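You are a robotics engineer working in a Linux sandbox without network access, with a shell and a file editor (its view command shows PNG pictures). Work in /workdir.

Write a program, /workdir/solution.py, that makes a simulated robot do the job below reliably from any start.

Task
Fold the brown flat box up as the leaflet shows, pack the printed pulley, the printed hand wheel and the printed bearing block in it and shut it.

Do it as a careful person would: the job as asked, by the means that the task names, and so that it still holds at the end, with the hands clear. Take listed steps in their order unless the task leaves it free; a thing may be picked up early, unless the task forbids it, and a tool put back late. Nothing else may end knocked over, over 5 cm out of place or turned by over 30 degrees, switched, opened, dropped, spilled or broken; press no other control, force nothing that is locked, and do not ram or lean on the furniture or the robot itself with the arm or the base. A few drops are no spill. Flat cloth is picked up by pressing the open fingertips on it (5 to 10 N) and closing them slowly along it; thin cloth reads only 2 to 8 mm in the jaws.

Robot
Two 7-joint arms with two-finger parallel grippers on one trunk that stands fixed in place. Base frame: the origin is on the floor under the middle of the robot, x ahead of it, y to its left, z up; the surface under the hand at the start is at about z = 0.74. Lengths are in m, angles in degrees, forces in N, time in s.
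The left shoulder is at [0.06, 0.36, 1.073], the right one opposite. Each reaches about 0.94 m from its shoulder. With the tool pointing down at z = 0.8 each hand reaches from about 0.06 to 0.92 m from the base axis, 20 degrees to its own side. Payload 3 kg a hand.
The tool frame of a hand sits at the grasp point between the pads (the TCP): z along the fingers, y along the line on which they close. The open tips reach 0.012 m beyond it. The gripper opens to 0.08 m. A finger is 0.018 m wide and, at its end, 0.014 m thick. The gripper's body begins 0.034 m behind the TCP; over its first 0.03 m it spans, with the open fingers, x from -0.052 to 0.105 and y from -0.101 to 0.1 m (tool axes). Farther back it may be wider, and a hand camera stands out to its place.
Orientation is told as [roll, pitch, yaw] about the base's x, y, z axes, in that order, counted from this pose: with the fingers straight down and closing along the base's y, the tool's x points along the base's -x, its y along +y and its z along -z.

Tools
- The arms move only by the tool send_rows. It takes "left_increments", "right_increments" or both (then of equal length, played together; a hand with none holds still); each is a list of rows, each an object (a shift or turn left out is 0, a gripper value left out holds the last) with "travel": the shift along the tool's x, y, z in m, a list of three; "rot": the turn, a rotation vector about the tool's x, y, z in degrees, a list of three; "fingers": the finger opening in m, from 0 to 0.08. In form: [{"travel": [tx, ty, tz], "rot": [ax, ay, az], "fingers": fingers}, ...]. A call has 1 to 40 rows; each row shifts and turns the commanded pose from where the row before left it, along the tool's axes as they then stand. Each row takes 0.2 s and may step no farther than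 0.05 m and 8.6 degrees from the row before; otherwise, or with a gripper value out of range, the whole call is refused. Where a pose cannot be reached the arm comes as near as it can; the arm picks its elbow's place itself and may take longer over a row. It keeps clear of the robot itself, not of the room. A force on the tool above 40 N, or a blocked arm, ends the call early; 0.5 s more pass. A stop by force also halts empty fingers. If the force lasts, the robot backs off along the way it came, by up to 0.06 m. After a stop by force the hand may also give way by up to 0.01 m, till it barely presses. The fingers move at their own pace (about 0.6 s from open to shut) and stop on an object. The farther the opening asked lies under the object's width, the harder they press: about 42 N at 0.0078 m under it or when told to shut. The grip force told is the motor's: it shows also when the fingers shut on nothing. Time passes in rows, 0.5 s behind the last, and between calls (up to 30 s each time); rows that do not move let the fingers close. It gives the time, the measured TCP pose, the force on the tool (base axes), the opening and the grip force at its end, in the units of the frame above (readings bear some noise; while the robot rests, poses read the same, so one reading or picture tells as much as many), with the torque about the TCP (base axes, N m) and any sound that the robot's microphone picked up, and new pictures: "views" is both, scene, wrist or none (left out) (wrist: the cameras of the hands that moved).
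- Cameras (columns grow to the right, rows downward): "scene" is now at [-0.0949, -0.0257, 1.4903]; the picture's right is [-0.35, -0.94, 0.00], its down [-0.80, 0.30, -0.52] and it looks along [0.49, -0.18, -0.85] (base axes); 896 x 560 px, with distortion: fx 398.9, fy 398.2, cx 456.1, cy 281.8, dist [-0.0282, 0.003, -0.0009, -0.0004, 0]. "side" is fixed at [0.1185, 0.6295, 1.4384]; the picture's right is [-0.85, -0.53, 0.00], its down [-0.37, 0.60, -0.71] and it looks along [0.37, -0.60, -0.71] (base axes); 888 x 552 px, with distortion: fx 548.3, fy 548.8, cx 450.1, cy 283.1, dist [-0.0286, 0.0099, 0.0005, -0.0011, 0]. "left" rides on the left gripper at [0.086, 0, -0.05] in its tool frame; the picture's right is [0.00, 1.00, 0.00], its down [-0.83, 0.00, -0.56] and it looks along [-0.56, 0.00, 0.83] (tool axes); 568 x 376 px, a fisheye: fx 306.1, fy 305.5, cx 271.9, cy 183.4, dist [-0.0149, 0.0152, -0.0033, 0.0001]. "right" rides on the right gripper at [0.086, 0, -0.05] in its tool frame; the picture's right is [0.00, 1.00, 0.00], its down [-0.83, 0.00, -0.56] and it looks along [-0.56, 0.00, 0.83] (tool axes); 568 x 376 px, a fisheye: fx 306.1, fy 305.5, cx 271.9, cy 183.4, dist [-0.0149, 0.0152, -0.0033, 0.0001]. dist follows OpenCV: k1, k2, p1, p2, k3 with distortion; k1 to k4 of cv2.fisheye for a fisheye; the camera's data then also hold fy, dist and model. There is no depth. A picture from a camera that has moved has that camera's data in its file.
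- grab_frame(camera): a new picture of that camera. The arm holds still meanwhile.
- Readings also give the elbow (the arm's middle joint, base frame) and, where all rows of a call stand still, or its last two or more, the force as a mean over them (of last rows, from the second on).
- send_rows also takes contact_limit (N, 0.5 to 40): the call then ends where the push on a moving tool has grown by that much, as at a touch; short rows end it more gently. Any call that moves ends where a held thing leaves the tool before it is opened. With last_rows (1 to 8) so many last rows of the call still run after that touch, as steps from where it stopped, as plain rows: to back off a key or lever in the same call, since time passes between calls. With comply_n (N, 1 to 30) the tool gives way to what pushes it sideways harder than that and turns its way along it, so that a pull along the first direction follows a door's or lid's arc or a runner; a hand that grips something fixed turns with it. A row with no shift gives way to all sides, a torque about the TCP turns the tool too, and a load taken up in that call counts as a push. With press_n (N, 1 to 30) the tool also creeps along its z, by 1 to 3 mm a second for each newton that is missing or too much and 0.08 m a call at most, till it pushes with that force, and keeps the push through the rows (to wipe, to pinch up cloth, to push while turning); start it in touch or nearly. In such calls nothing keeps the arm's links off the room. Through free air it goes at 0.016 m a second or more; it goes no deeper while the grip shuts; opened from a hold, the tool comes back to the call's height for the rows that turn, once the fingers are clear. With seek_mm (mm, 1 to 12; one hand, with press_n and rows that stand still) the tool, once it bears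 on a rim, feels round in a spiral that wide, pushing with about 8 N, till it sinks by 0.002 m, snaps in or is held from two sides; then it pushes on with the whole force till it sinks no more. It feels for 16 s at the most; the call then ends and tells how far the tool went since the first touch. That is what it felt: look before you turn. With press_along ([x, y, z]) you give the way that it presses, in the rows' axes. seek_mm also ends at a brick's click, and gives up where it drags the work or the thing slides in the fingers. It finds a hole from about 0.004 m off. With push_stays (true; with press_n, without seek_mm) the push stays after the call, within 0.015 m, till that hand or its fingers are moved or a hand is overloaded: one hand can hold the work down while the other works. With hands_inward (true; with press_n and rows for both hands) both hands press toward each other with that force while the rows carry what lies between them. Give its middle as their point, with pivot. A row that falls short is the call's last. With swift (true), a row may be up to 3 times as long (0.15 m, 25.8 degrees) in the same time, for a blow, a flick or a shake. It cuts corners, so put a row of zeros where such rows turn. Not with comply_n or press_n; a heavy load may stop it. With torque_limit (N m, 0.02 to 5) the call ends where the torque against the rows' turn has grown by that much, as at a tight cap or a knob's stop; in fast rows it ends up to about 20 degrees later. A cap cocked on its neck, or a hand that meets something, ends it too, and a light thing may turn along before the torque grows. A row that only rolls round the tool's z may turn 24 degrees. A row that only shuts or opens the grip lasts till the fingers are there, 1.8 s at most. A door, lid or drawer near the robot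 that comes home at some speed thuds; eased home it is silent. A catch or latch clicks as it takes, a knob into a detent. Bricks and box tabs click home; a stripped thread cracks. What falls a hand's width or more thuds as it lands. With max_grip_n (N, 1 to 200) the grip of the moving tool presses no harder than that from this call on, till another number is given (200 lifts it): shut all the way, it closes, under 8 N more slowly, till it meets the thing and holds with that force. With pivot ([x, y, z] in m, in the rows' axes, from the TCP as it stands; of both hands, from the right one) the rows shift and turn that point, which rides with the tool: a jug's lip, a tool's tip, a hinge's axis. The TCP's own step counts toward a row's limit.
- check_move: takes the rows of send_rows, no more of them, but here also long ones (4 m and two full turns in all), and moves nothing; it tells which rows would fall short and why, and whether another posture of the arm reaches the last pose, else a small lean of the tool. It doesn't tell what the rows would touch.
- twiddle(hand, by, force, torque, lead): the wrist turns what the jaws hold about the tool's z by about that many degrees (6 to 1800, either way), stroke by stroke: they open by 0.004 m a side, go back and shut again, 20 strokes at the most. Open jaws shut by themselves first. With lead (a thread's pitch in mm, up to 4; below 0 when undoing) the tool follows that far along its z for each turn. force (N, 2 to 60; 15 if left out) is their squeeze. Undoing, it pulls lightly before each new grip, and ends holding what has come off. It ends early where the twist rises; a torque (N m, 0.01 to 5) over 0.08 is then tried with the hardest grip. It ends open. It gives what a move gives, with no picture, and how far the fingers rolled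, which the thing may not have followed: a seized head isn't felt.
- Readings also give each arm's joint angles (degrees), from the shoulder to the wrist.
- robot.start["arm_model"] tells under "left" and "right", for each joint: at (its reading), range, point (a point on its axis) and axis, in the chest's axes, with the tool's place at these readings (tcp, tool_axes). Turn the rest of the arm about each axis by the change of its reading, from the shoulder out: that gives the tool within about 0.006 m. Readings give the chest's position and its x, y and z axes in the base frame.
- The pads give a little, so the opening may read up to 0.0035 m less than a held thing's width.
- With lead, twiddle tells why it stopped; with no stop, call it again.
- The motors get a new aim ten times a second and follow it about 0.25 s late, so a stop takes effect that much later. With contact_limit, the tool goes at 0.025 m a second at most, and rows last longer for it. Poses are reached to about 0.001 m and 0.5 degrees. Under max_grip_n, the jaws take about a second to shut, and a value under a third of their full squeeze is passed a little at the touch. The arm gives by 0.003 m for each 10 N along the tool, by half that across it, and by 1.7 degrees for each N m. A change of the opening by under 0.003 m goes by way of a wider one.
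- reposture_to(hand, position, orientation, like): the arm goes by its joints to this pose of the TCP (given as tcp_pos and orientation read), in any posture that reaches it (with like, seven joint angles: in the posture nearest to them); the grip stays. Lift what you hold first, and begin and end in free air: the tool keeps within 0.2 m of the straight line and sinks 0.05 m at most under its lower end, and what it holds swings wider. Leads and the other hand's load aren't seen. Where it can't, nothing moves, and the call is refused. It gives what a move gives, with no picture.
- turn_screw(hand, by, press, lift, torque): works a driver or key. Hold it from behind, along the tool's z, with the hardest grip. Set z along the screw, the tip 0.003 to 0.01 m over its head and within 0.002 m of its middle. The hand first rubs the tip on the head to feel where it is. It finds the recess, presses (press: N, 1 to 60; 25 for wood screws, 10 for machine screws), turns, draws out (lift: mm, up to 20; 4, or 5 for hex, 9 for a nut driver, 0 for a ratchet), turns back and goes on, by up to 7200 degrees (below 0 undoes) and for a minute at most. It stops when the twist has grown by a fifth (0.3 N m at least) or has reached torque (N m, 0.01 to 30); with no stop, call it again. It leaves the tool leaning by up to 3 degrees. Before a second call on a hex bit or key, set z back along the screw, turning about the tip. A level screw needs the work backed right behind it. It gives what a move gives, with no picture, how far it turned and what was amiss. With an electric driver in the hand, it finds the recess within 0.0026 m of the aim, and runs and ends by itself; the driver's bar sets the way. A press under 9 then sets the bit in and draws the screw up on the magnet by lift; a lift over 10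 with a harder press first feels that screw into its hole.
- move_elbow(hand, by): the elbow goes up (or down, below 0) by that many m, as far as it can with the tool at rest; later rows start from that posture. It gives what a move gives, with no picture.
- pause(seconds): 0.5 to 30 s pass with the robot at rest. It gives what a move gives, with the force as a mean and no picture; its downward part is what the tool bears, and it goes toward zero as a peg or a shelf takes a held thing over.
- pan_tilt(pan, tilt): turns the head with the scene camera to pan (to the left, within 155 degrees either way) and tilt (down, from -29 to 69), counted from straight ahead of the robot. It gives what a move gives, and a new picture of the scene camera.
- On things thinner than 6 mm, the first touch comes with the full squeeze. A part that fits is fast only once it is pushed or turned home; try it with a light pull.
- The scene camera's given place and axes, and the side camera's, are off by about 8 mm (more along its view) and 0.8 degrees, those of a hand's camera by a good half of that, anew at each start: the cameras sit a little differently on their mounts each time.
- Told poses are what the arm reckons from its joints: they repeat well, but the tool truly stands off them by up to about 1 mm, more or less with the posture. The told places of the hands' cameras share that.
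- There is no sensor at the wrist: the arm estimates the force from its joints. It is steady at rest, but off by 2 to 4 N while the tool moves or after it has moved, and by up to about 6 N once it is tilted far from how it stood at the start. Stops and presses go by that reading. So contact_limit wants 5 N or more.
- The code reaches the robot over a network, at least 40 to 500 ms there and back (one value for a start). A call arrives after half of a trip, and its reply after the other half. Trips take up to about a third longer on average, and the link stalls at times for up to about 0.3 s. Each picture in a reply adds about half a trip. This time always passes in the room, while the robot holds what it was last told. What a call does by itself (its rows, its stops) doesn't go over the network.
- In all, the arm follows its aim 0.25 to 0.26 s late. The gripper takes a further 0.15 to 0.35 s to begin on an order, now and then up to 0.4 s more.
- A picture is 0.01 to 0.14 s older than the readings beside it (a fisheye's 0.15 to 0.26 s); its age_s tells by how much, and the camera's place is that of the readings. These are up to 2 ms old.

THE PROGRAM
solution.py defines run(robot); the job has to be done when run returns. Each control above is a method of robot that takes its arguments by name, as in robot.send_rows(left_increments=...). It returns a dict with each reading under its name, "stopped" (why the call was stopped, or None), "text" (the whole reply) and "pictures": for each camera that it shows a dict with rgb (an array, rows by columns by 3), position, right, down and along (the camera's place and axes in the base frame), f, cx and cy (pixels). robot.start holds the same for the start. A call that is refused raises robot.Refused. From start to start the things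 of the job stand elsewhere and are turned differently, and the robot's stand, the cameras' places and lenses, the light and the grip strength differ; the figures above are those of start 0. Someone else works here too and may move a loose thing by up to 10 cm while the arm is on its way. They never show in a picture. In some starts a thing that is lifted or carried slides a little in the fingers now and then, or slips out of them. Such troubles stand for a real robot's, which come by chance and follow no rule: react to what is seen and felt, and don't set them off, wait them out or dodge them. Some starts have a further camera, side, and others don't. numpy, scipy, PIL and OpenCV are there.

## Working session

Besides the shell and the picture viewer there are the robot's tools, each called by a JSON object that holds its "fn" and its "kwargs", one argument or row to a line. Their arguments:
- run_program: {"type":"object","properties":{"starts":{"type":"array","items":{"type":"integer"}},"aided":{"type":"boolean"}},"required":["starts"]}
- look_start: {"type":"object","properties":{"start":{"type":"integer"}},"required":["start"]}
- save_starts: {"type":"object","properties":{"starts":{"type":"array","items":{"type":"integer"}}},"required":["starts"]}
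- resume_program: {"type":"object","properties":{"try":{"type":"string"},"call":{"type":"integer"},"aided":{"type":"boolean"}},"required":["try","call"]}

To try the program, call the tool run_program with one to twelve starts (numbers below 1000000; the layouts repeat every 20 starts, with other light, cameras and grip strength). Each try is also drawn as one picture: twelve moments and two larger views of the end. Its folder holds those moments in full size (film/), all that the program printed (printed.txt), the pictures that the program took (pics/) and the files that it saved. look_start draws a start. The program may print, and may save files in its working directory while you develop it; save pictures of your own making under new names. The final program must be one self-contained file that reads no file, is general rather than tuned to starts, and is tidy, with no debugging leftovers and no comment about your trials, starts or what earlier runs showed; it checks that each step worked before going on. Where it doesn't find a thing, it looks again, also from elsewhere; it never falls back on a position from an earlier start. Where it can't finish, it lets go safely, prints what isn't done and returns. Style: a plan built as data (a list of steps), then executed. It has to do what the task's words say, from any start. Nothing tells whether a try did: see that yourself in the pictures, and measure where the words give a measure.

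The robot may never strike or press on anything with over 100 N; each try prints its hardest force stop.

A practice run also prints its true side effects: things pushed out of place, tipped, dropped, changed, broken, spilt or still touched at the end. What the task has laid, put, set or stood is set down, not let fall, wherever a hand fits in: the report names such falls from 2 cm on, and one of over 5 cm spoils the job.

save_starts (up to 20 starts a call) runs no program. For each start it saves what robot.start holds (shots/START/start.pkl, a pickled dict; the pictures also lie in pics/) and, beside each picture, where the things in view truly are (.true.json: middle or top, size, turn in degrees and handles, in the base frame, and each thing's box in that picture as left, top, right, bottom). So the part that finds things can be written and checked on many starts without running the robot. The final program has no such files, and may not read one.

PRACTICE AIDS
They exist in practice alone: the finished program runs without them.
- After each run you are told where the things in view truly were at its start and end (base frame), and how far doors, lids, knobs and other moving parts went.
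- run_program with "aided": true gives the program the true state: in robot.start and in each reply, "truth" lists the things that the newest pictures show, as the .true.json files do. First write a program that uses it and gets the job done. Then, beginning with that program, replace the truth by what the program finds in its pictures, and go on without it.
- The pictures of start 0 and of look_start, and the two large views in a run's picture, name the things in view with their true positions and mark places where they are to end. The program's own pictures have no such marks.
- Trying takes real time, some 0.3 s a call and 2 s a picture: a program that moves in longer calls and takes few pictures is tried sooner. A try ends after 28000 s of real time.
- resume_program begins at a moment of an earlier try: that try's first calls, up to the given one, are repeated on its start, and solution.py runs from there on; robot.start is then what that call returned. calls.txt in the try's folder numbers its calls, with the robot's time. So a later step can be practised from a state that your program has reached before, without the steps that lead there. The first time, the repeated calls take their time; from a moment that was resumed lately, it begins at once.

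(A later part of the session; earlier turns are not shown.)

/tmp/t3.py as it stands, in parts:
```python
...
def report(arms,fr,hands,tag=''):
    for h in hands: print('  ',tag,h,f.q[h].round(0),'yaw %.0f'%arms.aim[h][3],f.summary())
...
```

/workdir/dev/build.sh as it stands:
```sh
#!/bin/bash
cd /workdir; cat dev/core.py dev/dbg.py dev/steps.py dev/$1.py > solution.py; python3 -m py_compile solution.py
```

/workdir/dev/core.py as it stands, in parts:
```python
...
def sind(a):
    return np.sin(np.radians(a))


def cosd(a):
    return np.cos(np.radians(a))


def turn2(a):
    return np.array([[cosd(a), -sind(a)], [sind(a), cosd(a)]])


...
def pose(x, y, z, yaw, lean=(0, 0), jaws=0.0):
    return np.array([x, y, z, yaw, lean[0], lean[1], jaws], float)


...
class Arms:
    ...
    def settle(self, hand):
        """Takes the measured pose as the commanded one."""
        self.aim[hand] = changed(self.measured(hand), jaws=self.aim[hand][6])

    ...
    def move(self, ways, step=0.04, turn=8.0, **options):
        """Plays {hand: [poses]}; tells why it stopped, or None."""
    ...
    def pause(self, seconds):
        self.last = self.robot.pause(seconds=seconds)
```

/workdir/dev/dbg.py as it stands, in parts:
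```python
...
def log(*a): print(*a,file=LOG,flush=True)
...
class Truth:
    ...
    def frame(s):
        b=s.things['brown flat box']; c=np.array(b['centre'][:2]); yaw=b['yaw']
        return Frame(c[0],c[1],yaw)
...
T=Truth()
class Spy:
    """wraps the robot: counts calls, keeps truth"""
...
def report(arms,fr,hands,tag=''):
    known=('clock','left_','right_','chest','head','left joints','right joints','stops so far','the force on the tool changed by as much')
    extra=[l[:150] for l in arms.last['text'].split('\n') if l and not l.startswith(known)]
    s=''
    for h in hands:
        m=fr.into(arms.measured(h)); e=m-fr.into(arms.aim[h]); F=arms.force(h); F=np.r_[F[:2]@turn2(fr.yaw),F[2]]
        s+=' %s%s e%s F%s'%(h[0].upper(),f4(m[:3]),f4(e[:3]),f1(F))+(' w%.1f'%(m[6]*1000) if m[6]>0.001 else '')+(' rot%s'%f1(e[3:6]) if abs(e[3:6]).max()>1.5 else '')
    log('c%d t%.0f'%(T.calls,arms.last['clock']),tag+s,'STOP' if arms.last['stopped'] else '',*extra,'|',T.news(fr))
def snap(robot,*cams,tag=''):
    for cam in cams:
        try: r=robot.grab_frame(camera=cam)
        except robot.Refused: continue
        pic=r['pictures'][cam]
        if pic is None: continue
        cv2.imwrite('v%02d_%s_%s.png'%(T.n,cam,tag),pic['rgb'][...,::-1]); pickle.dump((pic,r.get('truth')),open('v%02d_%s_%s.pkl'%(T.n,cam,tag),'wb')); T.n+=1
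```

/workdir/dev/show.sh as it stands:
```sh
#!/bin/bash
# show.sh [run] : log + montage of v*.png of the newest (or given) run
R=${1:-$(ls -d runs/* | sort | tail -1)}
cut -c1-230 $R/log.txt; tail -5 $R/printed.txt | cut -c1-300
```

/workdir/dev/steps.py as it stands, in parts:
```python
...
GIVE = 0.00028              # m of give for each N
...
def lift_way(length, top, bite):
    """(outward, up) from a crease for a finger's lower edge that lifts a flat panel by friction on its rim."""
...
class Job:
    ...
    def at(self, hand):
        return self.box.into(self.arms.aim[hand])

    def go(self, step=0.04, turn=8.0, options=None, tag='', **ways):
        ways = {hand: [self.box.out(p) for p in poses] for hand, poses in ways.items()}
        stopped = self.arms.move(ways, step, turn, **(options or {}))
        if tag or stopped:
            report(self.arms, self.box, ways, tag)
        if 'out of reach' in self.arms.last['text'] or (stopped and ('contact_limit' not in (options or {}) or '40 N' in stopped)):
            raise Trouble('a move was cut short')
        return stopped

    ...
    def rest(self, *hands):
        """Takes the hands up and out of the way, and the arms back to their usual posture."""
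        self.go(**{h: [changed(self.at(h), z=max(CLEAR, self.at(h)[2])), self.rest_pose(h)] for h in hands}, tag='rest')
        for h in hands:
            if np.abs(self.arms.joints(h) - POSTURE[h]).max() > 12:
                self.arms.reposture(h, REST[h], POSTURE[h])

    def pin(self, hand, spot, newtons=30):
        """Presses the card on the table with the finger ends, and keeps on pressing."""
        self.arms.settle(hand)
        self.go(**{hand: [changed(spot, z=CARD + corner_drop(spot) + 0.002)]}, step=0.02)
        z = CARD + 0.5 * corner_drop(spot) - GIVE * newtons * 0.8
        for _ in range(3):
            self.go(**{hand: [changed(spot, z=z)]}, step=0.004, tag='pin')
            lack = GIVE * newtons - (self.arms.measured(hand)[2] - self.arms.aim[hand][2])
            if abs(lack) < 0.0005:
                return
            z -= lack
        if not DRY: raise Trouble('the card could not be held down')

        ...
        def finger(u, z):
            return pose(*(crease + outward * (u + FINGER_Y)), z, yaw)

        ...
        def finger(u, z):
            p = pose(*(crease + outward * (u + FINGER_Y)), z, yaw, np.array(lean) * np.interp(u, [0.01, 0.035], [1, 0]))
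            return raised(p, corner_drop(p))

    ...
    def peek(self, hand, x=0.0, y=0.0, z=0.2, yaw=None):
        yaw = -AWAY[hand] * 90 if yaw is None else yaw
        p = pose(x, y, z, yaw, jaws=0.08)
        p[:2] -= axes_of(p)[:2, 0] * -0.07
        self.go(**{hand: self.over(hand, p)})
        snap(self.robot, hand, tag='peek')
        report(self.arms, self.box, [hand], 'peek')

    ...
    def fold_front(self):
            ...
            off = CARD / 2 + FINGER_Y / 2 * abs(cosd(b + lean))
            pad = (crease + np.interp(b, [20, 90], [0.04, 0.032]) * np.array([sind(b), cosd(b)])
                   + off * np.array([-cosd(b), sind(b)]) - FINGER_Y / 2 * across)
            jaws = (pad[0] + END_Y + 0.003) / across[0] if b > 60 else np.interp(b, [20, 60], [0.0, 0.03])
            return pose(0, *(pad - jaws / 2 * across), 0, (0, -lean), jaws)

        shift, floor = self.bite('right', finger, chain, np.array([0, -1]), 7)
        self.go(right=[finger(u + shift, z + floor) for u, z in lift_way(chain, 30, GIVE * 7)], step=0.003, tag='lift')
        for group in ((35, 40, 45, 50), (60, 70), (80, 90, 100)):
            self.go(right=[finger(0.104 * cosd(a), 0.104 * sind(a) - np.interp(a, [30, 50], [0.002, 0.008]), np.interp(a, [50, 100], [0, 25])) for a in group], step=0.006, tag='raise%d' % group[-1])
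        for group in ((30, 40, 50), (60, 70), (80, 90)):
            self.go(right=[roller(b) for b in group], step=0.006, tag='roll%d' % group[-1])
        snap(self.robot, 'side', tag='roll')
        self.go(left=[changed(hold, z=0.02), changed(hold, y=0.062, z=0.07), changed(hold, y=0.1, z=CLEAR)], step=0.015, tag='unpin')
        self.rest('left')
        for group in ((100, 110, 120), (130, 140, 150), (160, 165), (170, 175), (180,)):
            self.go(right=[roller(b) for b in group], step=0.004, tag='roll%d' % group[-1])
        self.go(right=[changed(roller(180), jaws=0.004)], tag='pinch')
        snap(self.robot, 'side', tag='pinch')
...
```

{"fn": "resume_program", "kwargs": {
  "try": "017_start2",
  "call": 132,
  "aided": true
}}

```text
start 2: the program ran to its end; ended at 300 s after 40 calls; force stops 0; side effects: none; picture: runs/021_start2/film.png
truly, at the start (base frame, m): brown flat box middle [0.466, 0.125, 0.741], turned 25.0 degrees; printed pulley middle [0.415, -0.152, 0.75], turned 15.0 degrees; brown flat box inside top [0.465, 0.127, 0.743], turned 25.0 degrees; printed hand wheel middle [0.559, -0.13, 0.75], turned 149.0 degrees; printed bearing block middle [0.698, -0.115, 0.75], turned -3.0 degrees; brown flat box right side middle [0.568, 0.172, 0.741], turned to -0.0 degrees (shut 90.0, open 0.0); brown flat box right back ear middle [0.519, 0.278, 0.741], turned to 0.0 degrees (shut 90.0, open 0.0); brown flat box back wall middle [0.417, 0.232, 0.741], turned to -0.0 degrees (shut 90.0, open 0.0); brown flat box right front ear middle [0.616, 0.065, 0.741], turned to -0.0 degrees (shut 90.0, open 0.0); brown flat box front wall middle [0.514, 0.018, 0.741], turned to -0.0 degrees (shut 90.0, open 0.0); cloth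 tray middle [0.6, -0.36, 0.76], turned -90.0 degrees; brown flat box right lid wing middle [0.462, 0.379, 0.741], turned to 0.0 degrees (shut 90.0, open 0.0); brown flat box wall top middle [0.526, -0.008, 0.741], turned to -0.0 degrees (shut 90.0, open 0.0); brown flat box left side middle [0.364, 0.078, 0.741], turned to 0.0 degrees (shut 90.0, open 0.0); brown flat box lid middle [0.37, 0.334, 0.741], turned to -0.0 degrees (shut 90.0, open 0.0); brown flat box left back ear middle [0.315, 0.185, 0.741], turned to 0.0 degrees (shut 90.0, open 0.0)
truly, at the end (base frame, m): brown flat box middle [0.46, 0.133, 0.741], turned 2.0 degrees; printed pulley middle [0.415, -0.152, 0.75], turned 15.0 degrees; brown flat box inside top [0.46, 0.134, 0.743], turned 2.0 degrees; printed hand wheel middle [0.559, -0.13, 0.75], turned 149.0 degrees; printed bearing block middle [0.698, -0.115, 0.75], turned -3.0 degrees; cloth tray middle [0.6, -0.36, 0.76], turned -90.0 degrees; brown flat box lid flap middle [0.447, 0.469, 0.742], turned to 0.1 degrees (shut 90.0, open 0.0); brown flat box right lid wing middle [0.553, 0.369, 0.742], turned to 0.2 degrees (shut 90.0, open 0.0); brown flat box lid middle [0.451, 0.362, 0.742], turned to -0.1 degrees (shut 90.0, open 0.0); brown flat box left lid wing middle [0.349, 0.361, 0.742], turned to 0.1 degrees (shut 90.0, open 0.0); brown flat box right back ear middle [0.519, 0.225, 0.772], turned to 87.5 degrees (shut 90.0, open 0.0); brown flat box inner wall middle [0.466, -0.041, 0.749], turned to -1.5 degrees (shut 90.0, open 0.0); brown flat box back wall middle [0.455, 0.25, 0.742], turned to 0.1 degrees (shut 90.0, open 0.0); brown flat box wall top middle [0.465, -0.013, 0.745], turned to 7.8 degrees (shut 90.0, open 0.0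); brown flat box left back ear middle [0.394, 0.219, 0.771], turned to 88.4 degrees (shut 90.0, open 0.0); brown flat box front wall middle [0.464, 0.016, 0.743], turned to 2.9 degrees (shut 90.0, open 0.0)
truly, parts that move: brown flat box right side turns from 90 (shut) to 0 (open) degrees: -0 at the start, -0 to 80.2 on the way, 80.1 at the end; brown flat box right back ear turns from 90 (shut) to 0 (open) degrees: 0 at the start, 0 to 87.6 on the way, 87.5 at the end; brown flat box back wall turns from 90 (shut) to 0 (open) degrees: -0 at the start, -0.2 to 0.2 on the way, 0.1 at the end; brown flat box right front ear turns from 90 (shut) to 0 (open) degrees: -0 at the start, -0 to 87.8 on the way, 87.8 at the end; brown flat box front wall turns from 90 (shut) to 0 (open) degrees: -0 at the start, -0 to 18.4 on the way, 2.9 at the end; brown flat box right lid wing turns from 90 (shut) to 0 (open) degrees: 0 at the start, 0 to 0.2 on the way, 0.2 at the end; brown flat box wall top turns from 90 (shut) to 0 (open) degrees: -0 at the start, -0.4 to 10.8 on the way, 7.8 at the end; brown flat box left side turns from 90 (shut) to 0 (open) degrees: 0 at the start, 0 to 80.8 on the way, 80.8 at the end
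```

```bash
cd /workdir; dev/show.sh
```

```text
c3 t238 peek R[-0.8 -130.2 199.8] e[-0.8 -0.2 -0.2] F[-1 -0 0] w80.0  | Lbe=88 Lfe=88 Ls=81 Rbe=88 Rfe=88 Rs=80 box=[0 0 1] y0 t0
c4 t242 rest L[104.0 363.2 220.0] e[0.3 -0.4 0.0] F[-0 -1 0] R[75.1 -434.3 219.9] e[-0.8 1.6 -0.1] F[-0 -0 1]  | 
c6 t248 over L[-34.3 47.5 30.2] e[0.7 -0.5 0.2] F[0 -1 1] R[-1.4 -189.6 59.6] e[-1.4 0.4 -0.4] F[0 -3 -0]  | 
c8 t250 pin L[-35.3 48.2 4.6] e[-0.3 0.2 5.8] F[-4 -1 20]  | box=[0 0 0] y0 t0
c9 t251 pin L[-35.4 48.1 4.4] e[-0.4 0.1 7.6] F[-6 -0 27]  | 
c11 t254 feel R[-0.1 -190.1 3.2] e[-0.1 0.0 1.7] F[-1 0 4]  | 
c13 t256 low R[0.2 -216.4 0.8] e[0.2 -0.3 -0.1] F[0 -2 1]  | 
c14 t258 bite R[-0.0 -211.8 0.9] e[-0.0 -0.6 -0.0] F[0 -4 0]  | box=[-0 -1 0] y0 t0
c15 t259 bite R[0.1 -211.5 0.8] e[0.1 -1.7 -0.1] F[-1 -8 3]  | box=[0 0 0] y0 t0
c16 t264 lift R[0.6 -197.5 51.3] e[0.6 -1.3 -0.6] F[1 -5 -1]  | box=[1 -0 0] y0 t0 fw=18 in=10 top=11
c17 t267 raise50 R[1.7 -172.2 70.9] e[1.7 -0.3 -0.8] F[0 -1 -2]  | fw=3 in=-2 top=8
c18 t269 raise70 R[2.1 -140.4 86.6] e[2.1 0.0 -0.8] F[-0 0 -2]  | 
c19 t272 raise100 R[0.5 -85.3 87.5] e[0.5 0.5 -1.2] F[0 -1 0]  | 
c20 t274 roll50 R[1.0 -78.5 75.7] e[1.0 0.5 -1.5] F[0 -1 1] w22.1  | 
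c21 t275 roll70 R[0.9 -78.1 59.8] e[0.9 0.3 -1.7] F[0 -2 0] w36.1  | 
c22 t276 roll90 R[0.9 -78.0 48.9] e[0.9 -0.3 -2.1] F[-1 -1 -2] w37.0  | 
c24 t279 unpin L[-34.8 100.2 130.6] e[0.2 0.2 0.6] F[1 -2 0]  | 
c25 t282 rest L[104.3 364.6 219.6] e[0.6 1.0 -0.4] F[1 -1 -0]  | 
c27 t285 roll120 R[0.8 -77.1 37.9] e[0.8 0.9 -2.2] F[0 -0 0] w34.0  | 
c28 t286 roll150 R[0.9 -81.4 29.3] e[0.9 0.5 -1.0] F[0 -1 -1] w24.8  | 
c29 t288 roll165 R[0.8 -84.9 22.9] e[0.8 0.1 -1.7] F[1 -0 1] w18.9  | 
c30 t289 roll175 R[0.6 -87.0 20.2] e[0.6 0.5 -1.4] F[1 -1 0] w13.8  | 
c31 t290 roll180 R[0.6 -89.1 19.3] e[0.6 -0.3 -1.2] F[1 -1 0] w11.3  | 
c32 t291 pinch R[0.6 -89.1 19.2] e[0.6 -0.3 -1.3] F[1 -1 0] w4.4  | 
c34 t292 open R[0.6 -89.1 19.2] e[0.6 -0.3 -1.3] F[1 -1 0] w35.4  | 
c35 t294 up R[1.3 -89.0 97.8] e[1.3 -0.2 -2.2] F[0 -1 -2] w35.4  | 
c37 t297 peek R[1.7 -129.6 148.0] e[1.7 0.4 -2.0] F[0 -1 2] w79.8  | 
c38 t300 rest R[78.4 -435.5 219.0] e[2.6 0.5 -1.0] F[-0 -1 1]  | 
```

```bash
cd /workdir; python3 - <<'E'
s=open('dev/steps.py').read()
a=s.index("        for group in ((35, 40, 45, 50)"); b=s.index("        for group in ((30, 40, 50), (60, 70)")
s=s[:a]+'''        self.arms.pause(3)
        self.go(right=[finger(u + shift, z + floor) for u, z in lift_way(chain, 30, GIVE * 7)[::-1][1:-1]] + [finger(chain + 0.004, 0.01), finger(chain + 0.004, floor + 0.0015)], step=0.01, tag='off')
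        self.arms.settle('right')
        self.go(right=[finger(chain + 0.004, floor), finger(chain + shift - 0.002, floor)], step=0.0015, tag='bite2')

        def spiral(a):
            r = np.interp(a, [0, 20, 45, 60, 100], [0.105, 0.101, 0.095, 0.092, 0.089]) + shift
            return finger(r * cosd(a), floor + r * sind(a), np.interp(a, [30, 90], [0, 25]))

        for group in ((5, 10, 15), (20, 25, 30), (40, 50), (60, 70), (80, 90, 100)):
            self.go(right=[spiral(a) for a in group], step=0.005, tag='raise%d' % group[-1])
'''+s[b:]
open('dev/steps.py','w').write(s)
E
dev/build.sh e4
```

```text
(no output)
```

{"fn": "resume_program", "kwargs": {
  "try": "017_start2",
  "call": 132,
  "aided": true
}}

```text
start 2: the program crashed; ended at 302 s after 36 calls; force stops 0; side effects: flat box front is still touched; flat box inner is still touched; picture: runs/022_start2/film.png
truly, at the start (base frame, m): brown flat box middle [0.466, 0.125, 0.741], turned 25.0 degrees; printed pulley middle [0.415, -0.152, 0.75], turned 15.0 degrees; brown flat box inside top [0.465, 0.127, 0.743], turned 25.0 degrees; printed hand wheel middle [0.559, -0.13, 0.75], turned 149.0 degrees; printed bearing block middle [0.698, -0.115, 0.75], turned -3.0 degrees; brown flat box right side middle [0.568, 0.172, 0.741], turned to -0.0 degrees (shut 90.0, open 0.0); brown flat box right back ear middle [0.519, 0.278, 0.741], turned to 0.0 degrees (shut 90.0, open 0.0); brown flat box back wall middle [0.417, 0.232, 0.741], turned to -0.0 degrees (shut 90.0, open 0.0); brown flat box right front ear middle [0.616, 0.065, 0.741], turned to -0.0 degrees (shut 90.0, open 0.0); brown flat box front wall middle [0.514, 0.018, 0.741], turned to -0.0 degrees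 (shut 90.0, open 0.0); cloth tray middle [0.6, -0.36, 0.76], turned -90.0 degrees; brown flat box right lid wing middle [0.462, 0.379, 0.741], turned to 0.0 degrees (shut 90.0, open 0.0); brown flat box wall top middle [0.526, -0.008, 0.741], turned to -0.0 degrees (shut 90.0, open 0.0); brown flat box left side middle [0.364, 0.078, 0.741], turned to 0.0 degrees (shut 90.0, open 0.0); brown flat box lid middle [0.37, 0.334, 0.741], turned to -0.0 degrees (shut 90.0, open 0.0); brown flat box left back ear middle [0.315, 0.185, 0.741], turned to 0.0 degrees (shut 90.0, open 0.0)
truly, at the end (base frame, m): brown flat box middle [0.46, 0.127, 0.741], turned 2.0 degrees; printed pulley middle [0.415, -0.152, 0.75], turned 15.0 degrees; brown flat box inside top [0.46, 0.129, 0.743], turned 2.0 degrees; printed hand wheel middle [0.559, -0.13, 0.75], turned 149.0 degrees; printed bearing block middle [0.698, -0.115, 0.75], turned -3.0 degrees; brown flat box inner wall middle [0.463, 0.051, 0.776], turned to 107.7 degrees (shut 90.0, open 0.0); brown flat box front wall middle [0.464, 0.035, 0.767], turned to 88.5 degrees (shut 90.0, open 0.0); brown flat box wall top middle [0.464, 0.036, 0.795], turned to 44.4 degrees (shut 90.0, open 0.0); brown flat box left front ear middle [0.405, 0.036, 0.768], turned to 89.5 degrees (shut 90.0, open 0.0); brown flat box right front ear middle [0.522, 0.041, 0.768], turned to 89.5 degrees (shut 90.0, open 0.0); brown flat box left side middle [0.372, 0.123, 0.767], turned to 87.4 degrees (shut 90.0, open 0.0); brown flat box right side middle [0.548, 0.13, 0.767], turned to 87.4 degrees (shut 90.0, open 0.0); brown flat box left back ear middle [0.397, 0.214, 0.768], turned to 87.9 degrees (shut 90.0, open 0.0); brown flat box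 right back ear middle [0.516, 0.219, 0.768], turned to 87.0 degrees (shut 90.0, open 0.0); brown flat box back wall middle [0.455, 0.244, 0.741], turned to -0.0 degrees (shut 90.0, open 0.0); brown flat box lid flap middle [0.447, 0.463, 0.742], turned to 0.0 degrees (shut 90.0, open 0.0)
truly, parts that move: brown flat box right side turns from 90 (shut) to 0 (open) degrees: -0 at the start, -0 to 87.4 on the way, 87.4 at the end; brown flat box right back ear turns from 90 (shut) to 0 (open) degrees: 0 at the start, 0 to 87.6 on the way, 87 at the end; brown flat box back wall turns from 90 (shut) to 0 (open) degrees: -0 at the start, -0.2 to 0.2 on the way, -0 at the end; brown flat box right front ear turns from 90 (shut) to 0 (open) degrees: -0 at the start, -0 to 104.9 on the way, 89.5 at the end; brown flat box front wall turns from 90 (shut) to 0 (open) degrees: -0 at the start, -0 to 92.8 on the way, 88.5 at the end; brown flat box right lid wing turns from 90 (shut) to 0 (open) degrees: 0 at the start, 0 to 0.2 on the way, 0.2 at the end; brown flat box wall top turns from 90 (shut) to 0 (open) degrees: -0 at the start, -0.4 to 53.5 on the way, 44.4 at the end; brown flat box left side turns from 90 (shut) to 0 (open) degrees: 0 at the start, 0 to 87.4 on the way, 87.4 at the end
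Traceback (most recent call last):
  File "solution.py", line 496, in run
    j.fold_front()
    ~~~~~~~~~~~~^^
  File "solution.py", line 487, in fold_front
    self.go(right=[roller(b) for b in group], step=0.004, tag='roll%d' % group[-1])
    ~~~~~~~^^^^^^^^^^^^^^^^^^^^^^^^^^^^^^^^^^^^^^^^^^^^^^^^^^^^^^^^^^^^^^^^^^^^^^^^
  File "solution.py", line 261, in go
    raise Trouble('a move was cut short')
<run_path>.Trouble: a move was cut short
```

```bash
cd /workdir; dev/show.sh | tail -n +8
```

```text
c14 t258 bite R[-0.3 -212.0 0.3] e[-0.3 -0.8 -0.5] F[-0 -4 1]  | 
c15 t258 bite R[-0.3 -211.7 0.4] e[-0.3 -1.7 -0.4] F[1 -6 0]  | 
c16 t264 lift R[-0.2 -197.9 50.8] e[-0.2 -1.5 -1.0] F[-1 -5 -0]  | box=[0 0 0] y0 t0 fw=18 in=10 top=11
c18 t269 off R[-0.7 -216.7 1.7] e[-0.7 -0.6 -0.6] F[-0 -0 -1]  | box=[1 -0 0] y0 t0 fw=6 in=1 top=1
c19 t271 bite2 R[0.2 -210.4 0.5] e[0.2 -0.4 -0.3] F[-0 -3 -1]  | 
c20 t272 raise15 R[0.4 -203.5 26.9] e[0.4 -0.0 -0.3] F[-0 -1 -0]  | fw=17 in=5 top=6
c21 t274 raise30 R[0.0 -190.6 49.5] e[0.0 -0.2 -0.5] F[-0 -2 0]  | fw=29 in=7 top=8
c22 t276 raise50 R[0.1 -165.5 71.1] e[0.1 -0.2 0.4] F[-1 -2 -1]  | fw=45 in=8 top=9
c23 t278 raise70 R[-0.3 -136.1 82.9] e[-0.3 -0.4 0.3] F[-0 -2 0]  | fw=65 in=7 top=8
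c24 t281 raise100 R[-0.1 -88.8 82.5] e[-0.1 -0.4 -0.1] F[-2 -4 2]  | Lfe=106 Rfe=105 fw=93 in=9 top=11
c25 t283 roll50 R[-0.1 -77.8 79.2] e[-0.1 1.2 1.9] F[-0 -1 6] w22.8  | in=14 top=29
c26 t285 roll70 R[-0.3 -76.9 63.5] e[-0.3 1.5 1.9] F[1 0 5] w36.1  | Lfe=98 Rfe=100 fw=91 in=17 top=45
c27 t286 roll90 R[-0.2 -76.2 53.4] e[-0.2 1.5 2.4] F[1 1 6] w38.4  | Lfe=98 Ls=82 Rfe=99 Rs=82 fw=90 in=34 top=49
c29 t289 unpin L[-34.9 100.3 129.8] e[0.1 0.3 -0.2] F[1 -1 -0]  | in=35 top=50
c30 t292 rest L[104.9 362.9 219.5] e[1.1 -0.7 -0.5] F[0 1 1]  | Lfe=96 Rfe=98 top=51
c32 t296 roll120 R[0.4 -76.3 42.9] e[0.4 1.7 2.8] F[-2 -1 7] w34.3  | Lfe=95 Ls=84 Rfe=95 Rs=84 box=[2 -0 0] y0 t0 in=66 top=47
c33 t298 roll150 R[1.2 -79.4 36.3] e[1.2 2.5 6.0] F[0 -1 13] w26.0  | Lfe=92 Ls=85 Rfe=92 Rs=85 in=96 top=43
c34 t299 roll165 R[0.9 -82.3 33.1] e[0.9 2.7 8.5] F[-1 -1 19] w21.2  | Lfe=91 Ls=86 Rfe=91 Rs=86 in=106 top=44
c35 t301 roll175 R[1.1 -85.9 27.9] e[1.1 1.5 6.3] F[-1 -5 17] w15.0  | Lfe=90 Ls=87 Rfe=90 Rs=87 box=[2 -1 0] y0 t0 in=113 top=54
c36 t302 roll180 R[0.2 -86.4 23.3] e[0.0 0.0 0.0] F[1 -1 3] w26.5 STOP stopped in row 1 (right hand): the held thing left the tool; the commanded pose is now the measured one | box=[1 -6 0] y0 t0 fw=88 in=108 top=44
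    self.go(right=[roller(b) for b in group], step=0.004, tag='roll%d' % group[-1])
    ~~~~~~~^^^^^^^^^^^^^^^^^^^^^^^^^^^^^^^^^^^^^^^^^^^^^^^^^^^^^^^^^^^^^^^^^^^^^^^^
  File "solution.py", line 261, in go
    raise Trouble('a move was cut short')
<run_path>.Trouble: a move was cut short
```

```bash
cd /workdir; ls runs/022_start2 runs/022_start2/film; tail -5 runs/022_start2/calls.txt | cut -c1-200
```

```text
runs/022_start2:
calls.txt
film
film.png
joints.jsonl
log.txt
pics
printed.txt
solution.py
v00_scene_.pkl
v00_scene_.png
v01_right_peek.pkl
v01_right_peek.png
v02_side_roll.pkl
v02_side_roll.png

runs/022_start2/film:
00_233s.png
01_237s.png
02_237s.png
03_249s.png
04_249s.png
05_264s.png
06_264s.png
07_278s.png
08_278s.png
09_295s.png
10_295s.png
11_302s.png
164 296.2 s send_rows
165 297.9 s send_rows
166 299.0 s send_rows
167 300.6 s send_rows
168 301.7 s send_rows
```

View /workdir/runs/022_start2/film.png

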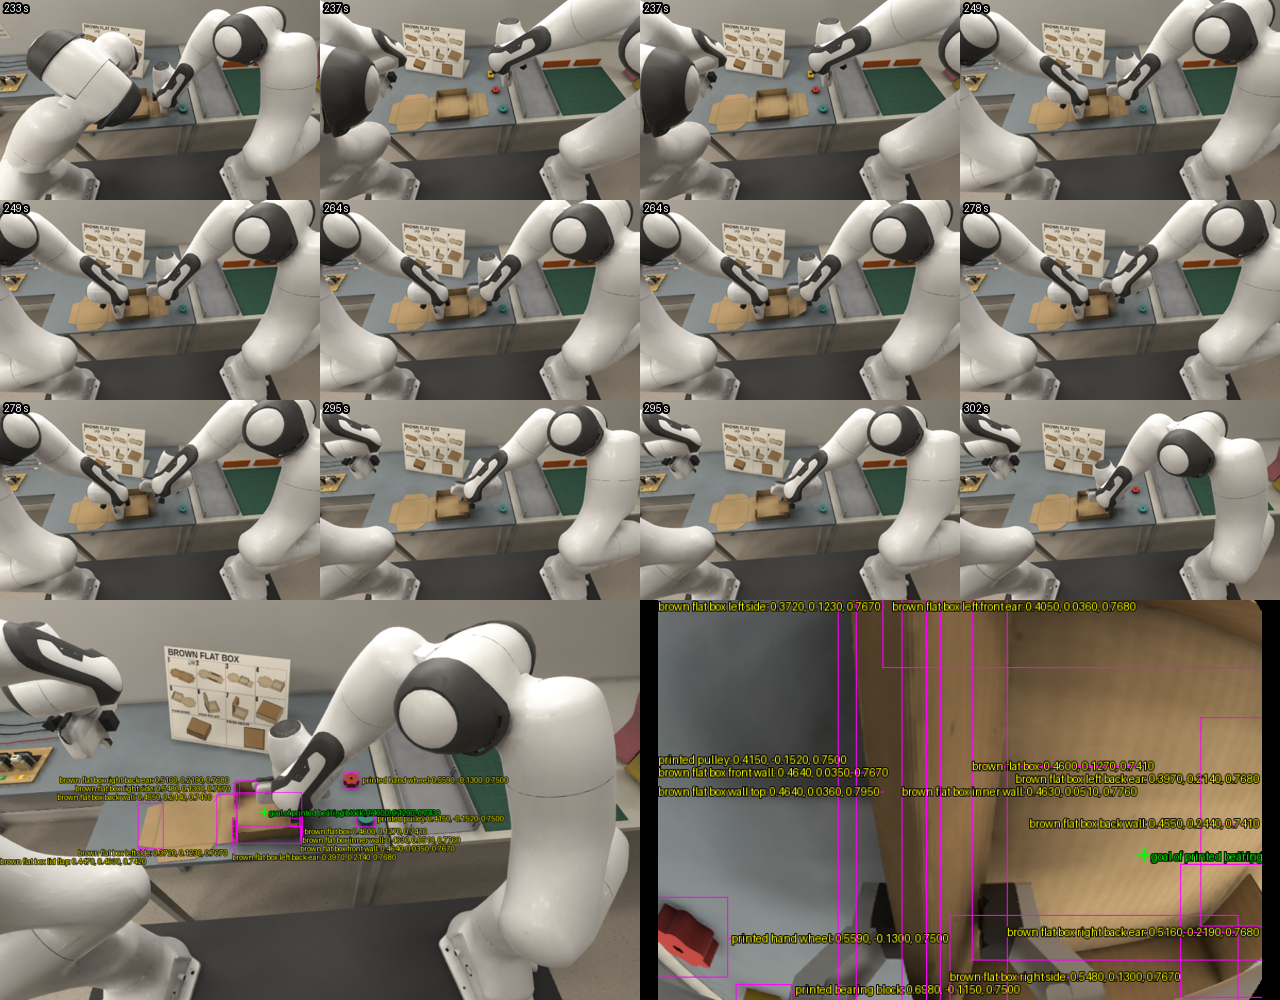

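```bash
cd /workdir; cat > dev/e5.py <<'E'

def run(robot):
    robot=Spy(robot); j=Job(robot); snap(robot,'right'); j.box=T.frame()
    j.arms.aim['right'][:3]-=np.r_[turn2(2)@[0.0012,0.0025],0.006]
    log(j.at('right'))
    j.go(right=[pose(0,-0.085,0.03,0,jaws=0.018)],step=0.004,tag='w18')
    j.go(right=[pose(0,-0.088,0.03,0,jaws=0.012)],step=0.004,tag='w12')
    j.go(right=[pose(0,-0.089,0.03,0,jaws=0.0)],step=0.004,tag='w0')
    j.arms.pause(1); report(j.arms,j.box,['right'])
    j.go(right=[pose(0,-0.089,0.027,0,jaws=0.0)],step=0.002,tag='down')
    j.go(right=[pose(0,-0.089,0.027,0,jaws=0.035)],tag='open')
    j.go(right=[pose(0,-0.089,0.1,0,jaws=0.035)],step=0.02,tag='up')
    j.peek('right',0,-0.06,0.15)
    j.rest('right')
    snap(robot,'side','scene')
E
dev/build.sh e5
```

```text
(no output)
```

{"fn": "resume_program", "kwargs": {
  "try": "022_start2",
  "call": 165,
  "aided": true
}}

```text
start 2: the program ran to its end; ended at 314 s after 13 calls; force stops 0; side effects: none; picture: runs/023_start2/film.png
truly, at the start (base frame, m): brown flat box middle [0.466, 0.125, 0.741], turned 25.0 degrees; printed pulley middle [0.415, -0.152, 0.75], turned 15.0 degrees; brown flat box inside top [0.465, 0.127, 0.743], turned 25.0 degrees; printed hand wheel middle [0.559, -0.13, 0.75], turned 149.0 degrees; printed bearing block middle [0.698, -0.115, 0.75], turned -3.0 degrees; brown flat box right side middle [0.568, 0.172, 0.741], turned to -0.0 degrees (shut 90.0, open 0.0); brown flat box right back ear middle [0.519, 0.278, 0.741], turned to 0.0 degrees (shut 90.0, open 0.0); brown flat box back wall middle [0.417, 0.232, 0.741], turned to -0.0 degrees (shut 90.0, open 0.0); brown flat box right front ear middle [0.616, 0.065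, 0.741], turned to -0.0 degrees (shut 90.0, open 0.0); brown flat box front wall middle [0.514, 0.018, 0.741], turned to -0.0 degrees (shut 90.0, open 0.0); cloth tray middle [0.6, -0.36, 0.76], turned -90.0 degrees; brown flat box right lid wing middle [0.462, 0.379, 0.741], turned to 0.0 degrees (shut 90.0, open 0.0); brown flat box wall top middle [0.526, -0.008, 0.741], turned to -0.0 degrees (shut 90.0, open 0.0); brown flat box left side middle [0.364, 0.078, 0.741], turned to 0.0 degrees (shut 90.0, open 0.0); brown flat box lid middle [0.37, 0.334, 0.741], turned to -0.0 degrees (shut 90.0, open 0.0); brown flat box left back ear middle [0.315, 0.185, 0.741], turned to 0.0 degrees (shut 90.0, open 0.0)
truly, at the end (base frame, m): brown flat box middle [0.462, 0.132, 0.741], turned 2.0 degrees; printed pulley middle [0.415, -0.152, 0.75], turned 15.0 degrees; brown flat box inside top [0.461, 0.133, 0.743], turned 2.0 degrees; printed hand wheel middle [0.559, -0.13, 0.75], turned 149.0 degrees; printed bearing block middle [0.698, -0.115, 0.75], turned -3.0 degrees; cloth tray middle [0.6, -0.36, 0.76], turned -90.0 degrees; brown flat box lid flap middle [0.449, 0.468, 0.742], turned to 0.3 degrees (shut 90.0, open 0.0); brown flat box right lid wing middle [0.555, 0.368, 0.742], turned to 0.1 degrees (shut 90.0, open 0.0); brown flat box lid middle [0.453, 0.361, 0.742], turned to -0.1 degrees (shut 90.0, open 0.0); brown flat box left lid wing middle [0.351, 0.361, 0.742], turned to 0.1 degrees (shut 90.0, open 0.0); brown flat box right back ear middle [0.521, 0.224, 0.771], turned to 86.9 degrees (shut 90.0, open 0.0); brown flat box back wall middle [0.457, 0.249, 0.742], turned to 0.0 degrees (shut 90.0, open 0.0); brown flat box wall top middle [0.466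, 0.008, 0.785], turned to 31.0 degrees (shut 90.0, open 0.0); brown flat box left back ear middle [0.396, 0.219, 0.771], turned to 87.8 degrees (shut 90.0, open 0.0); brown flat box inner wall middle [0.465, 0.029, 0.8], turned to 69.1 degrees (shut 90.0, open 0.0); brown flat box front wall middle [0.465, 0.024, 0.761], turned to 51.0 degrees (shut 90.0, open 0.0)
truly, parts that move: brown flat box right side turns from 90 (shut) to 0 (open) degrees: -0 at the start, -0 to 87.7 on the way, 80.2 at the end; brown flat box right back ear turns from 90 (shut) to 0 (open) degrees: 0 at the start, 0 to 87.6 on the way, 86.9 at the end; brown flat box back wall turns from 90 (shut) to 0 (open) degrees: -0 at the start, -0.2 to 0.2 on the way, 0 at the end; brown flat box right front ear turns from 90 (shut) to 0 (open) degrees: -0 at the start, -0 to 104.9 on the way, 87.1 at the end; brown flat box front wall turns from 90 (shut) to 0 (open) degrees: -0 at the start, -0 to 92.8 on the way, 51 at the end; brown flat box right lid wing turns from 90 (shut) to 0 (open) degrees: 0 at the start, 0 to 0.2 on the way, 0.1 at the end; brown flat box wall top turns from 90 (shut) to 0 (open) degrees: -0 at the start, -0.4 to 57.6 on the way, 31 at the end; brown flat box left side turns from 90 (shut) to 0 (open) degrees: 0 at the start, 0 to 87.7 on the way, 81.4 at the end
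```

```bash
cd /workdir; dev/show.sh
```

```text
[-0.00210943 -0.08187234  0.03020024  0.2005236  -0.29929882 -0.20104689
  0.026     ]
c2 t299 w18 R[-0.4 -83.2 34.2] e[-0.4 1.8 4.2] F[-3 -2 11] w20.5  | Lbe=88 Lfe=90 Ls=86 Rbe=87 Rfe=90 Rs=86 box=[0 0 0] y0 t0 fw=89 in=107 top=44
c3 t300 w12 R[0.1 -85.3 33.7] e[0.1 2.7 3.7] F[-1 -1 10] w15.2  | Ls=87 Rs=87 box=[1 -0 0] y0 t0 in=114 top=48
c4 t301 w0 R[0.3 -87.1 32.9] e[0.3 1.9 2.9] F[-0 -2 8] w8.5  | Ls=88 Rs=88 box=[1 1 1] y0 t0 fw=91 in=122 top=56
c5 t303  R[0.3 -87.1 32.8] e[0.3 1.9 2.8] F[1 -2 8] w8.5  | in=122 top=57
c6 t304 down R[0.3 -87.1 32.7] e[0.3 1.9 5.7] F[-2 -4 16] w8.5  | box=[1 1 0] y0 t0
c7 t306 open R[-0.1 -86.7 33.2] e[-0.1 2.3 6.2] F[0 0 2] w35.7  | Lfe=89 Rfe=89 box=[1 -6 1] y0 t0 fw=86 in=97 top=41
c8 t307 up R[-0.1 -88.1 99.2] e[-0.1 0.9 -0.8] F[1 -0 -1] w34.7  | Lfe=87 Ls=81 Rfe=87 Rs=80 box=[1 -1 0] y0 t0 fw=51 in=69 top=31
c10 t311 peek R[0.5 -129.4 149.8] e[0.5 0.6 -0.2] F[-0 -1 -0] w79.8  | 
c11 t314 rest R[74.8 -434.1 220.8] e[0.9 1.8 0.8] F[1 -2 1]  | 
```

```bash
cd /workdir; cat > dev/e5.py <<'E'

def run(robot):
    robot=Spy(robot); j=Job(robot); snap(robot,'right'); j.box=T.frame()
    j.arms.aim['right'][:3]-=np.r_[turn2(2)@[0.0012,0.0025],0.006]
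    j.go(right=[pose(0,-0.085,0.026,0,(3,0),jaws=0.018)],step=0.004,tag='w18')
    j.go(right=[pose(0,-0.088,0.02,0,(5,0),jaws=0.013)],step=0.004,tag='w13')
    for z in (0.014,0.010,0.007,0.004,0.002,0.0):
        j.go(right=[pose(0,-0.088,z,0,(5,0),jaws=0.013)],step=0.002,tag='down')
    j.go(right=[pose(0,-0.088,0.0,0,(5,0),jaws=0.0)],step=0.002,tag='pinch')
    snap(robot,'right')
    j.go(right=[pose(0,-0.088,0.008,0,(5,0),jaws=0.0)],step=0.004,tag='ease')
    j.go(right=[pose(0,-0.089,0.012,0,jaws=0.035)],tag='open')
    j.go(right=[pose(0,-0.089,0.1,0,jaws=0.035)],step=0.02,tag='up')
    j.peek('right',0,-0.06,0.15)
    j.rest('right')
    snap(robot,'side','scene')
E
dev/build.sh e5
```

```text
(no output)
```

{"fn": "resume_program", "kwargs": {
  "try": "022_start2",
  "call": 165,
  "aided": true
}}

```text
start 2: the program crashed; ended at 302 s after 3 calls; force stops 0; side effects: flat box front is still touched; flat box inner is still touched; picture: runs/024_start2/film.png
truly, at the start (base frame, m): brown flat box middle [0.466, 0.125, 0.741], turned 25.0 degrees; printed pulley middle [0.415, -0.152, 0.75], turned 15.0 degrees; brown flat box inside top [0.465, 0.127, 0.743], turned 25.0 degrees; printed hand wheel middle [0.559, -0.13, 0.75], turned 149.0 degrees; printed bearing block middle [0.698, -0.115, 0.75], turned -3.0 degrees; brown flat box right side middle [0.568, 0.172, 0.741], turned to -0.0 degrees (shut 90.0, open 0.0); brown flat box right back ear middle [0.519, 0.278, 0.741], turned to 0.0 degrees (shut 90.0, open 0.0); brown flat box back wall middle [0.417, 0.232, 0.741], turned to -0.0 degrees (shut 90.0, open 0.0); brown flat box right front ear middle [0.616, 0.065, 0.741], turned to -0.0 degrees (shut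 90.0, open 0.0); brown flat box front wall middle [0.514, 0.018, 0.741], turned to -0.0 degrees (shut 90.0, open 0.0); cloth tray middle [0.6, -0.36, 0.76], turned -90.0 degrees; brown flat box right lid wing middle [0.462, 0.379, 0.741], turned to 0.0 degrees (shut 90.0, open 0.0); brown flat box wall top middle [0.526, -0.008, 0.741], turned to -0.0 degrees (shut 90.0, open 0.0); brown flat box left side middle [0.364, 0.078, 0.741], turned to 0.0 degrees (shut 90.0, open 0.0); brown flat box lid middle [0.37, 0.334, 0.741], turned to -0.0 degrees (shut 90.0, open 0.0); brown flat box left back ear middle [0.315, 0.185, 0.741], turned to 0.0 degrees (shut 90.0, open 0.0)
truly, at the end (base frame, m): brown flat box middle [0.462, 0.133, 0.742], turned 2.0 degrees; printed pulley middle [0.415, -0.152, 0.75], turned 15.0 degrees; brown flat box inside top [0.462, 0.134, 0.743], turned 2.0 degrees; printed hand wheel middle [0.559, -0.13, 0.75], turned 149.0 degrees; printed bearing block middle [0.698, -0.115, 0.75], turned -3.0 degrees; brown flat box inner wall middle [0.465, 0.05, 0.772], turned to 118.4 degrees (shut 90.0, open 0.0); brown flat box front wall middle [0.465, 0.041, 0.767], turned to 90.1 degrees (shut 90.0, open 0.0); brown flat box wall top middle [0.465, 0.044, 0.795], turned to 53.0 degrees (shut 90.0, open 0.0); brown flat box left front ear middle [0.407, 0.042, 0.768], turned to 89.7 degrees (shut 90.0, open 0.0); brown flat box right side middle [0.549, 0.135, 0.767], turned to 87.6 degrees (shut 90.0, open 0.0); brown flat box left side middle [0.374, 0.13, 0.767], turned to 87.6 degrees (shut 90.0, open 0.0); brown flat box left back ear middle [0.4, 0.22, 0.768], turned to 88.0 degrees (shut 90.0, open 0.0); brown flat box right back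 ear middle [0.518, 0.224, 0.768], turned to 87.1 degrees (shut 90.0, open 0.0); brown flat box back wall middle [0.458, 0.25, 0.742], turned to -0.0 degrees (shut 90.0, open 0.0); brown flat box lid flap middle [0.451, 0.469, 0.742], turned to 0.0 degrees (shut 90.0, open 0.0); brown flat box right lid wing middle [0.556, 0.368, 0.742], turned to 0.1 degrees (shut 90.0, open 0.0)
truly, parts that move: brown flat box right side turns from 90 (shut) to 0 (open) degrees: -0 at the start, -0 to 87.6 on the way, 87.6 at the end; brown flat box right back ear turns from 90 (shut) to 0 (open) degrees: 0 at the start, 0 to 87.3 on the way, 87.1 at the end; brown flat box back wall turns from 90 (shut) to 0 (open) degrees: -0 at the start, -0 to -0 on the way, -0 at the end; brown flat box right front ear turns from 90 (shut) to 0 (open) degrees: -0 at the start, -0 to -0 on the way, -0 at the end; brown flat box front wall turns from 90 (shut) to 0 (open) degrees: -0 at the start, -0 to 90.6 on the way, 90.1 at the end; brown flat box right lid wing turns from 90 (shut) to 0 (open) degrees: 0 at the start, 0 to 0.1 on the way, 0.1 at the end; brown flat box wall top turns from 90 (shut) to 0 (open) degrees: -0 at the start, -0 to 53 on the way, 53 at the end; brown flat box left side turns from 90 (shut) to 0 (open) degrees: 0 at the start, 0 to 87.6 on the way, 87.6 at the end
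Traceback (most recent call last):
  File "solution.py", line 497, in run
    j.go(right=[pose(0,-0.088,0.02,0,(5,0),jaws=0.013)],step=0.004,tag='w13')
    ~~~~^^^^^^^^^^^^^^^^^^^^^^^^^^^^^^^^^^^^^^^^^^^^^^^^^^^^^^^^^^^^^^^^^^^^^
  File "solution.py", line 261, in go
    raise Trouble('a move was cut short')
<run_path>.Trouble: a move was cut short
```

```bash
cd /workdir; dev/show.sh
```

```text
c2 t300 w18 R[0.5 -82.7 32.9] e[0.5 2.3 6.9] F[-4 -3 16] w19.3  | Lbe=88 Lfe=91 Ls=86 Rbe=87 Rs=86 box=[1 1 0] y0 t0 fw=90 in=108 top=46
c3 t302 w13 R[-0.0 -86.6 21.0] e[0.0 0.0 0.0] F[0 -1 0] w13.8 STOP stopped in row 2 (right hand): the held thing left the tool; the commanded pose is now the measured one | Lfe=90 Ls=88 Rs=88 box=[1 -0 1] y0 t0 in=118 top=53
    j.go(right=[pose(0,-0.088,0.02,0,(5,0),jaws=0.013)],step=0.004,tag='w13')
    ~~~~^^^^^^^^^^^^^^^^^^^^^^^^^^^^^^^^^^^^^^^^^^^^^^^^^^^^^^^^^^^^^^^^^^^^^
  File "solution.py", line 261, in go
    raise Trouble('a move was cut short')
<run_path>.Trouble: a move was cut short
```

```bash
cd /workdir; python3 - <<'E'
s=open('dev/steps.py').read()
s=s.replace("""        if tag or stopped:
            report(self.arms, self.box, ways, tag)
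""","""        for _ in range(3):
            if stopped and 'left the tool' in stopped:
                report(self.arms, self.box, ways, 'SLID')
                stopped = self.arms.move({hand: poses[-1:] for hand, poses in ways.items()}, step, turn, **(options or {}))
        if tag or stopped:
            report(self.arms, self.box, ways, tag)
""")
open('dev/steps.py','w').write(s)
s=open('dev/dbg.py').read()
s=s.replace("extra=[l[:150]","extra=[l[:110]")
open('dev/dbg.py','w').write(s)
E
dev/build.sh e5
```

```text
(no output)
```

{"fn": "resume_program", "kwargs": {
  "try": "022_start2",
  "call": 165,
  "aided": true
}}

```text
start 2: the program ran to its end; ended at 321 s after 20 calls; force stops 0; side effects: none; picture: runs/025_start2/film.png
truly, at the start (base frame, m): brown flat box middle [0.466, 0.125, 0.741], turned 25.0 degrees; printed pulley middle [0.415, -0.152, 0.75], turned 15.0 degrees; brown flat box inside top [0.465, 0.127, 0.743], turned 25.0 degrees; printed hand wheel middle [0.559, -0.13, 0.75], turned 149.0 degrees; printed bearing block middle [0.698, -0.115, 0.75], turned -3.0 degrees; brown flat box right side middle [0.568, 0.172, 0.741], turned to -0.0 degrees (shut 90.0, open 0.0); brown flat box right back ear middle [0.519, 0.278, 0.741], turned to 0.0 degrees (shut 90.0, open 0.0); brown flat box back wall middle [0.417, 0.232, 0.741], turned to -0.0 degrees (shut 90.0, open 0.0); brown flat box right front ear middle [0.616, 0.065, 0.741], turned to -0.0 degrees (shut 90.0, open 0.0); brown flat box front wall middle [0.514, 0.018, 0.741], turned to -0.0 degrees (shut 90.0, open 0.0); cloth tray middle [0.6, -0.36, 0.76], turned -90.0 degrees; brown flat box right lid wing middle [0.462, 0.379, 0.741],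 turned to 0.0 degrees (shut 90.0, open 0.0); brown flat box wall top middle [0.526, -0.008, 0.741], turned to -0.0 degrees (shut 90.0, open 0.0); brown flat box left side middle [0.364, 0.078, 0.741], turned to 0.0 degrees (shut 90.0, open 0.0); brown flat box lid middle [0.37, 0.334, 0.741], turned to -0.0 degrees (shut 90.0, open 0.0); brown flat box left back ear middle [0.315, 0.185, 0.741], turned to 0.0 degrees (shut 90.0, open 0.0)
truly, at the end (base frame, m): brown flat box middle [0.449, 0.114, 0.741], turned 42.0 degrees; printed pulley middle [0.415, -0.152, 0.75], turned 15.0 degrees; brown flat box inside top [0.448, 0.115, 0.743], turned 42.0 degrees; printed hand wheel middle [0.559, -0.13, 0.75], turned 149.0 degrees; printed bearing block middle [0.698, -0.115, 0.75], turned -3.0 degrees; cloth tray middle [0.6, -0.36, 0.76], turned -90.0 degrees; brown flat box right lid wing middle [0.371, 0.356, 0.742], turned to 0.2 degrees (shut 90.0, open 0.0); brown flat box right back ear middle [0.436, 0.223, 0.771], turned to 86.4 degrees (shut 90.0, open 0.0); brown flat box wall top middle [0.531, 0.021, 0.784], turned to 30.9 degrees (shut 90.0, open 0.0); brown flat box left front ear middle [0.462, 0.006, 0.771], turned to 87.4 degrees (shut 90.0, open 0.0); brown flat box inner wall middle [0.517, 0.037, 0.8], turned to 70.2 degrees (shut 90.0, open 0.0); brown flat box right side middle [0.517, 0.174, 0.767], turned to 80.2 degrees (shut 90.0, open 0.0); brown flat box front wall middle [0.52, 0.033, 0.761], turned to 50.4 degrees (shut 90.0, open 0.0); brown flat box lid middle [0.297, 0.286, 0.742], turned to -0.0 degrees (shut 90.0, open 0.0); box leaflet middle [0.841, 0.249, 0.873], turned -107.0 degrees; tray panel middle [0.755, -0.59, 0.765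], turned -90.0 degrees
truly, parts that move: brown flat box right side turns from 90 (shut) to 0 (open) degrees: -0 at the start, -0 to 87.9 on the way, 80.2 at the end; brown flat box right back ear turns from 90 (shut) to 0 (open) degrees: 0 at the start, 0 to 87.3 on the way, 86.4 at the end; brown flat box back wall turns from 90 (shut) to 0 (open) degrees: -0 at the start, -2.1 to -0 on the way, 0 at the end; brown flat box right front ear turns from 90 (shut) to 0 (open) degrees: -0 at the start, -0 to -0 on the way, -0 at the end; brown flat box front wall turns from 90 (shut) to 0 (open) degrees: -0 at the start, -0 to 90.6 on the way, 50.4 at the end; brown flat box right lid wing turns from 90 (shut) to 0 (open) degrees: 0 at the start, 0 to 0.2 on the way, 0.2 at the end; brown flat box wall top turns from 90 (shut) to 0 (open) degrees: -0 at the start, -0 to 59.1 on the way, 30.9 at the end; brown flat box left side turns from 90 (shut) to 0 (open) degrees: 0 at the start, 0 to 87.9 on the way, 81.3 at the end
```

```bash
cd /workdir; dev/show.sh
```

```text
c2 t300 w18 R[0.1 -82.8 32.6] e[0.1 2.2 6.6] F[-3 -4 16] w19.3  | Lbe=88 Lfe=91 Ls=86 Rbe=87 Rs=86 box=[1 -0 0] y0 t0 fw=90 in=108 top=46
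c3 t301 SLID R[0.2 -87.1 22.2] e[0.0 0.0 0.0] F[0 -1 0] w12.2 STOP stopped in row 2 (right hand): the held thing left the tool; the commanded pose is now the measured one | Lfe=90 Ls=88 Rs=88 box=[1 -1 0] y0 t0 in=120 top=53
c4 t303 w13 R[0.2 -87.7 21.7] e[0.2 0.3 1.7] F[0 -1 3] w12.2  | in=121 top=52
c5 t304 down R[0.6 -89.0 15.4] e[0.6 -1.0 1.4] F[-0 -2 6] w12.6  | box=[1 -2 0] y0 t0 top=53
c6 t306 down R[1.4 -88.6 12.7] e[1.4 -0.6 2.7] F[-0 -2 9] w14.0  | box=[3 -3 1] y-1 t0 top=51
c7 t307 down R[1.4 -88.7 12.6] e[1.4 -0.7 5.6] F[-2 -3 14] w13.8  | top=52
c8 t308 down R[1.6 -88.6 12.5] e[1.6 -0.6 8.5] F[-4 -5 20] w13.8  | top=52
c9 t308 down R[1.7 -88.6 12.3] e[1.7 -0.6 10.3] F[-5 -7 25] w13.8  | in=120 top=53
c10 t309 down R[2.2 -88.6 11.9] e[2.2 -0.6 11.9] F[-5 -7 28] w14.0  | in=118 top=54
c11 t311 pinch R[2.8 -87.7 11.8] e[2.8 0.3 11.8] F[-4 -5 27] w9.0  | box=[6 1 2] y-2 t1 bw=-1 in=121 top=59
c13 t312 ease R[2.5 -88.4 11.8] e[2.5 -0.4 3.8] F[-2 -2 11] w9.0  | box=[5 -0 2] y-2 t1
c14 t313 open R[0.9 -88.8 12.3] e[0.9 0.2 0.3] F[1 0 0] w35.0  | Ls=87 Rs=87 box=[2 -11 1] y-1 t0 bw=-0 fw=88 in=104 top=45
c15 t315 up R[0.2 -89.4 100.0] e[0.2 -0.4 0.0] F[1 -1 -0] w36.1  | box=[-1 -15 81] y0 t5 bw=-2 in=102 top=42
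c17 t318 peek R[0.8 -130.6 150.5] e[0.8 -0.6 0.5] F[-0 -1 -0] w79.8  | Lbe=87 Lfe=87 Ls=81 Rbe=86 Rs=80 box=[-13 -19 0] y40 t0 bw=0 fw=50 in=70 top=31
c18 t321 rest R[74.1 -436.3 221.3] e[0.3 -0.4 1.3] F[-2 -0 0]  | 
```

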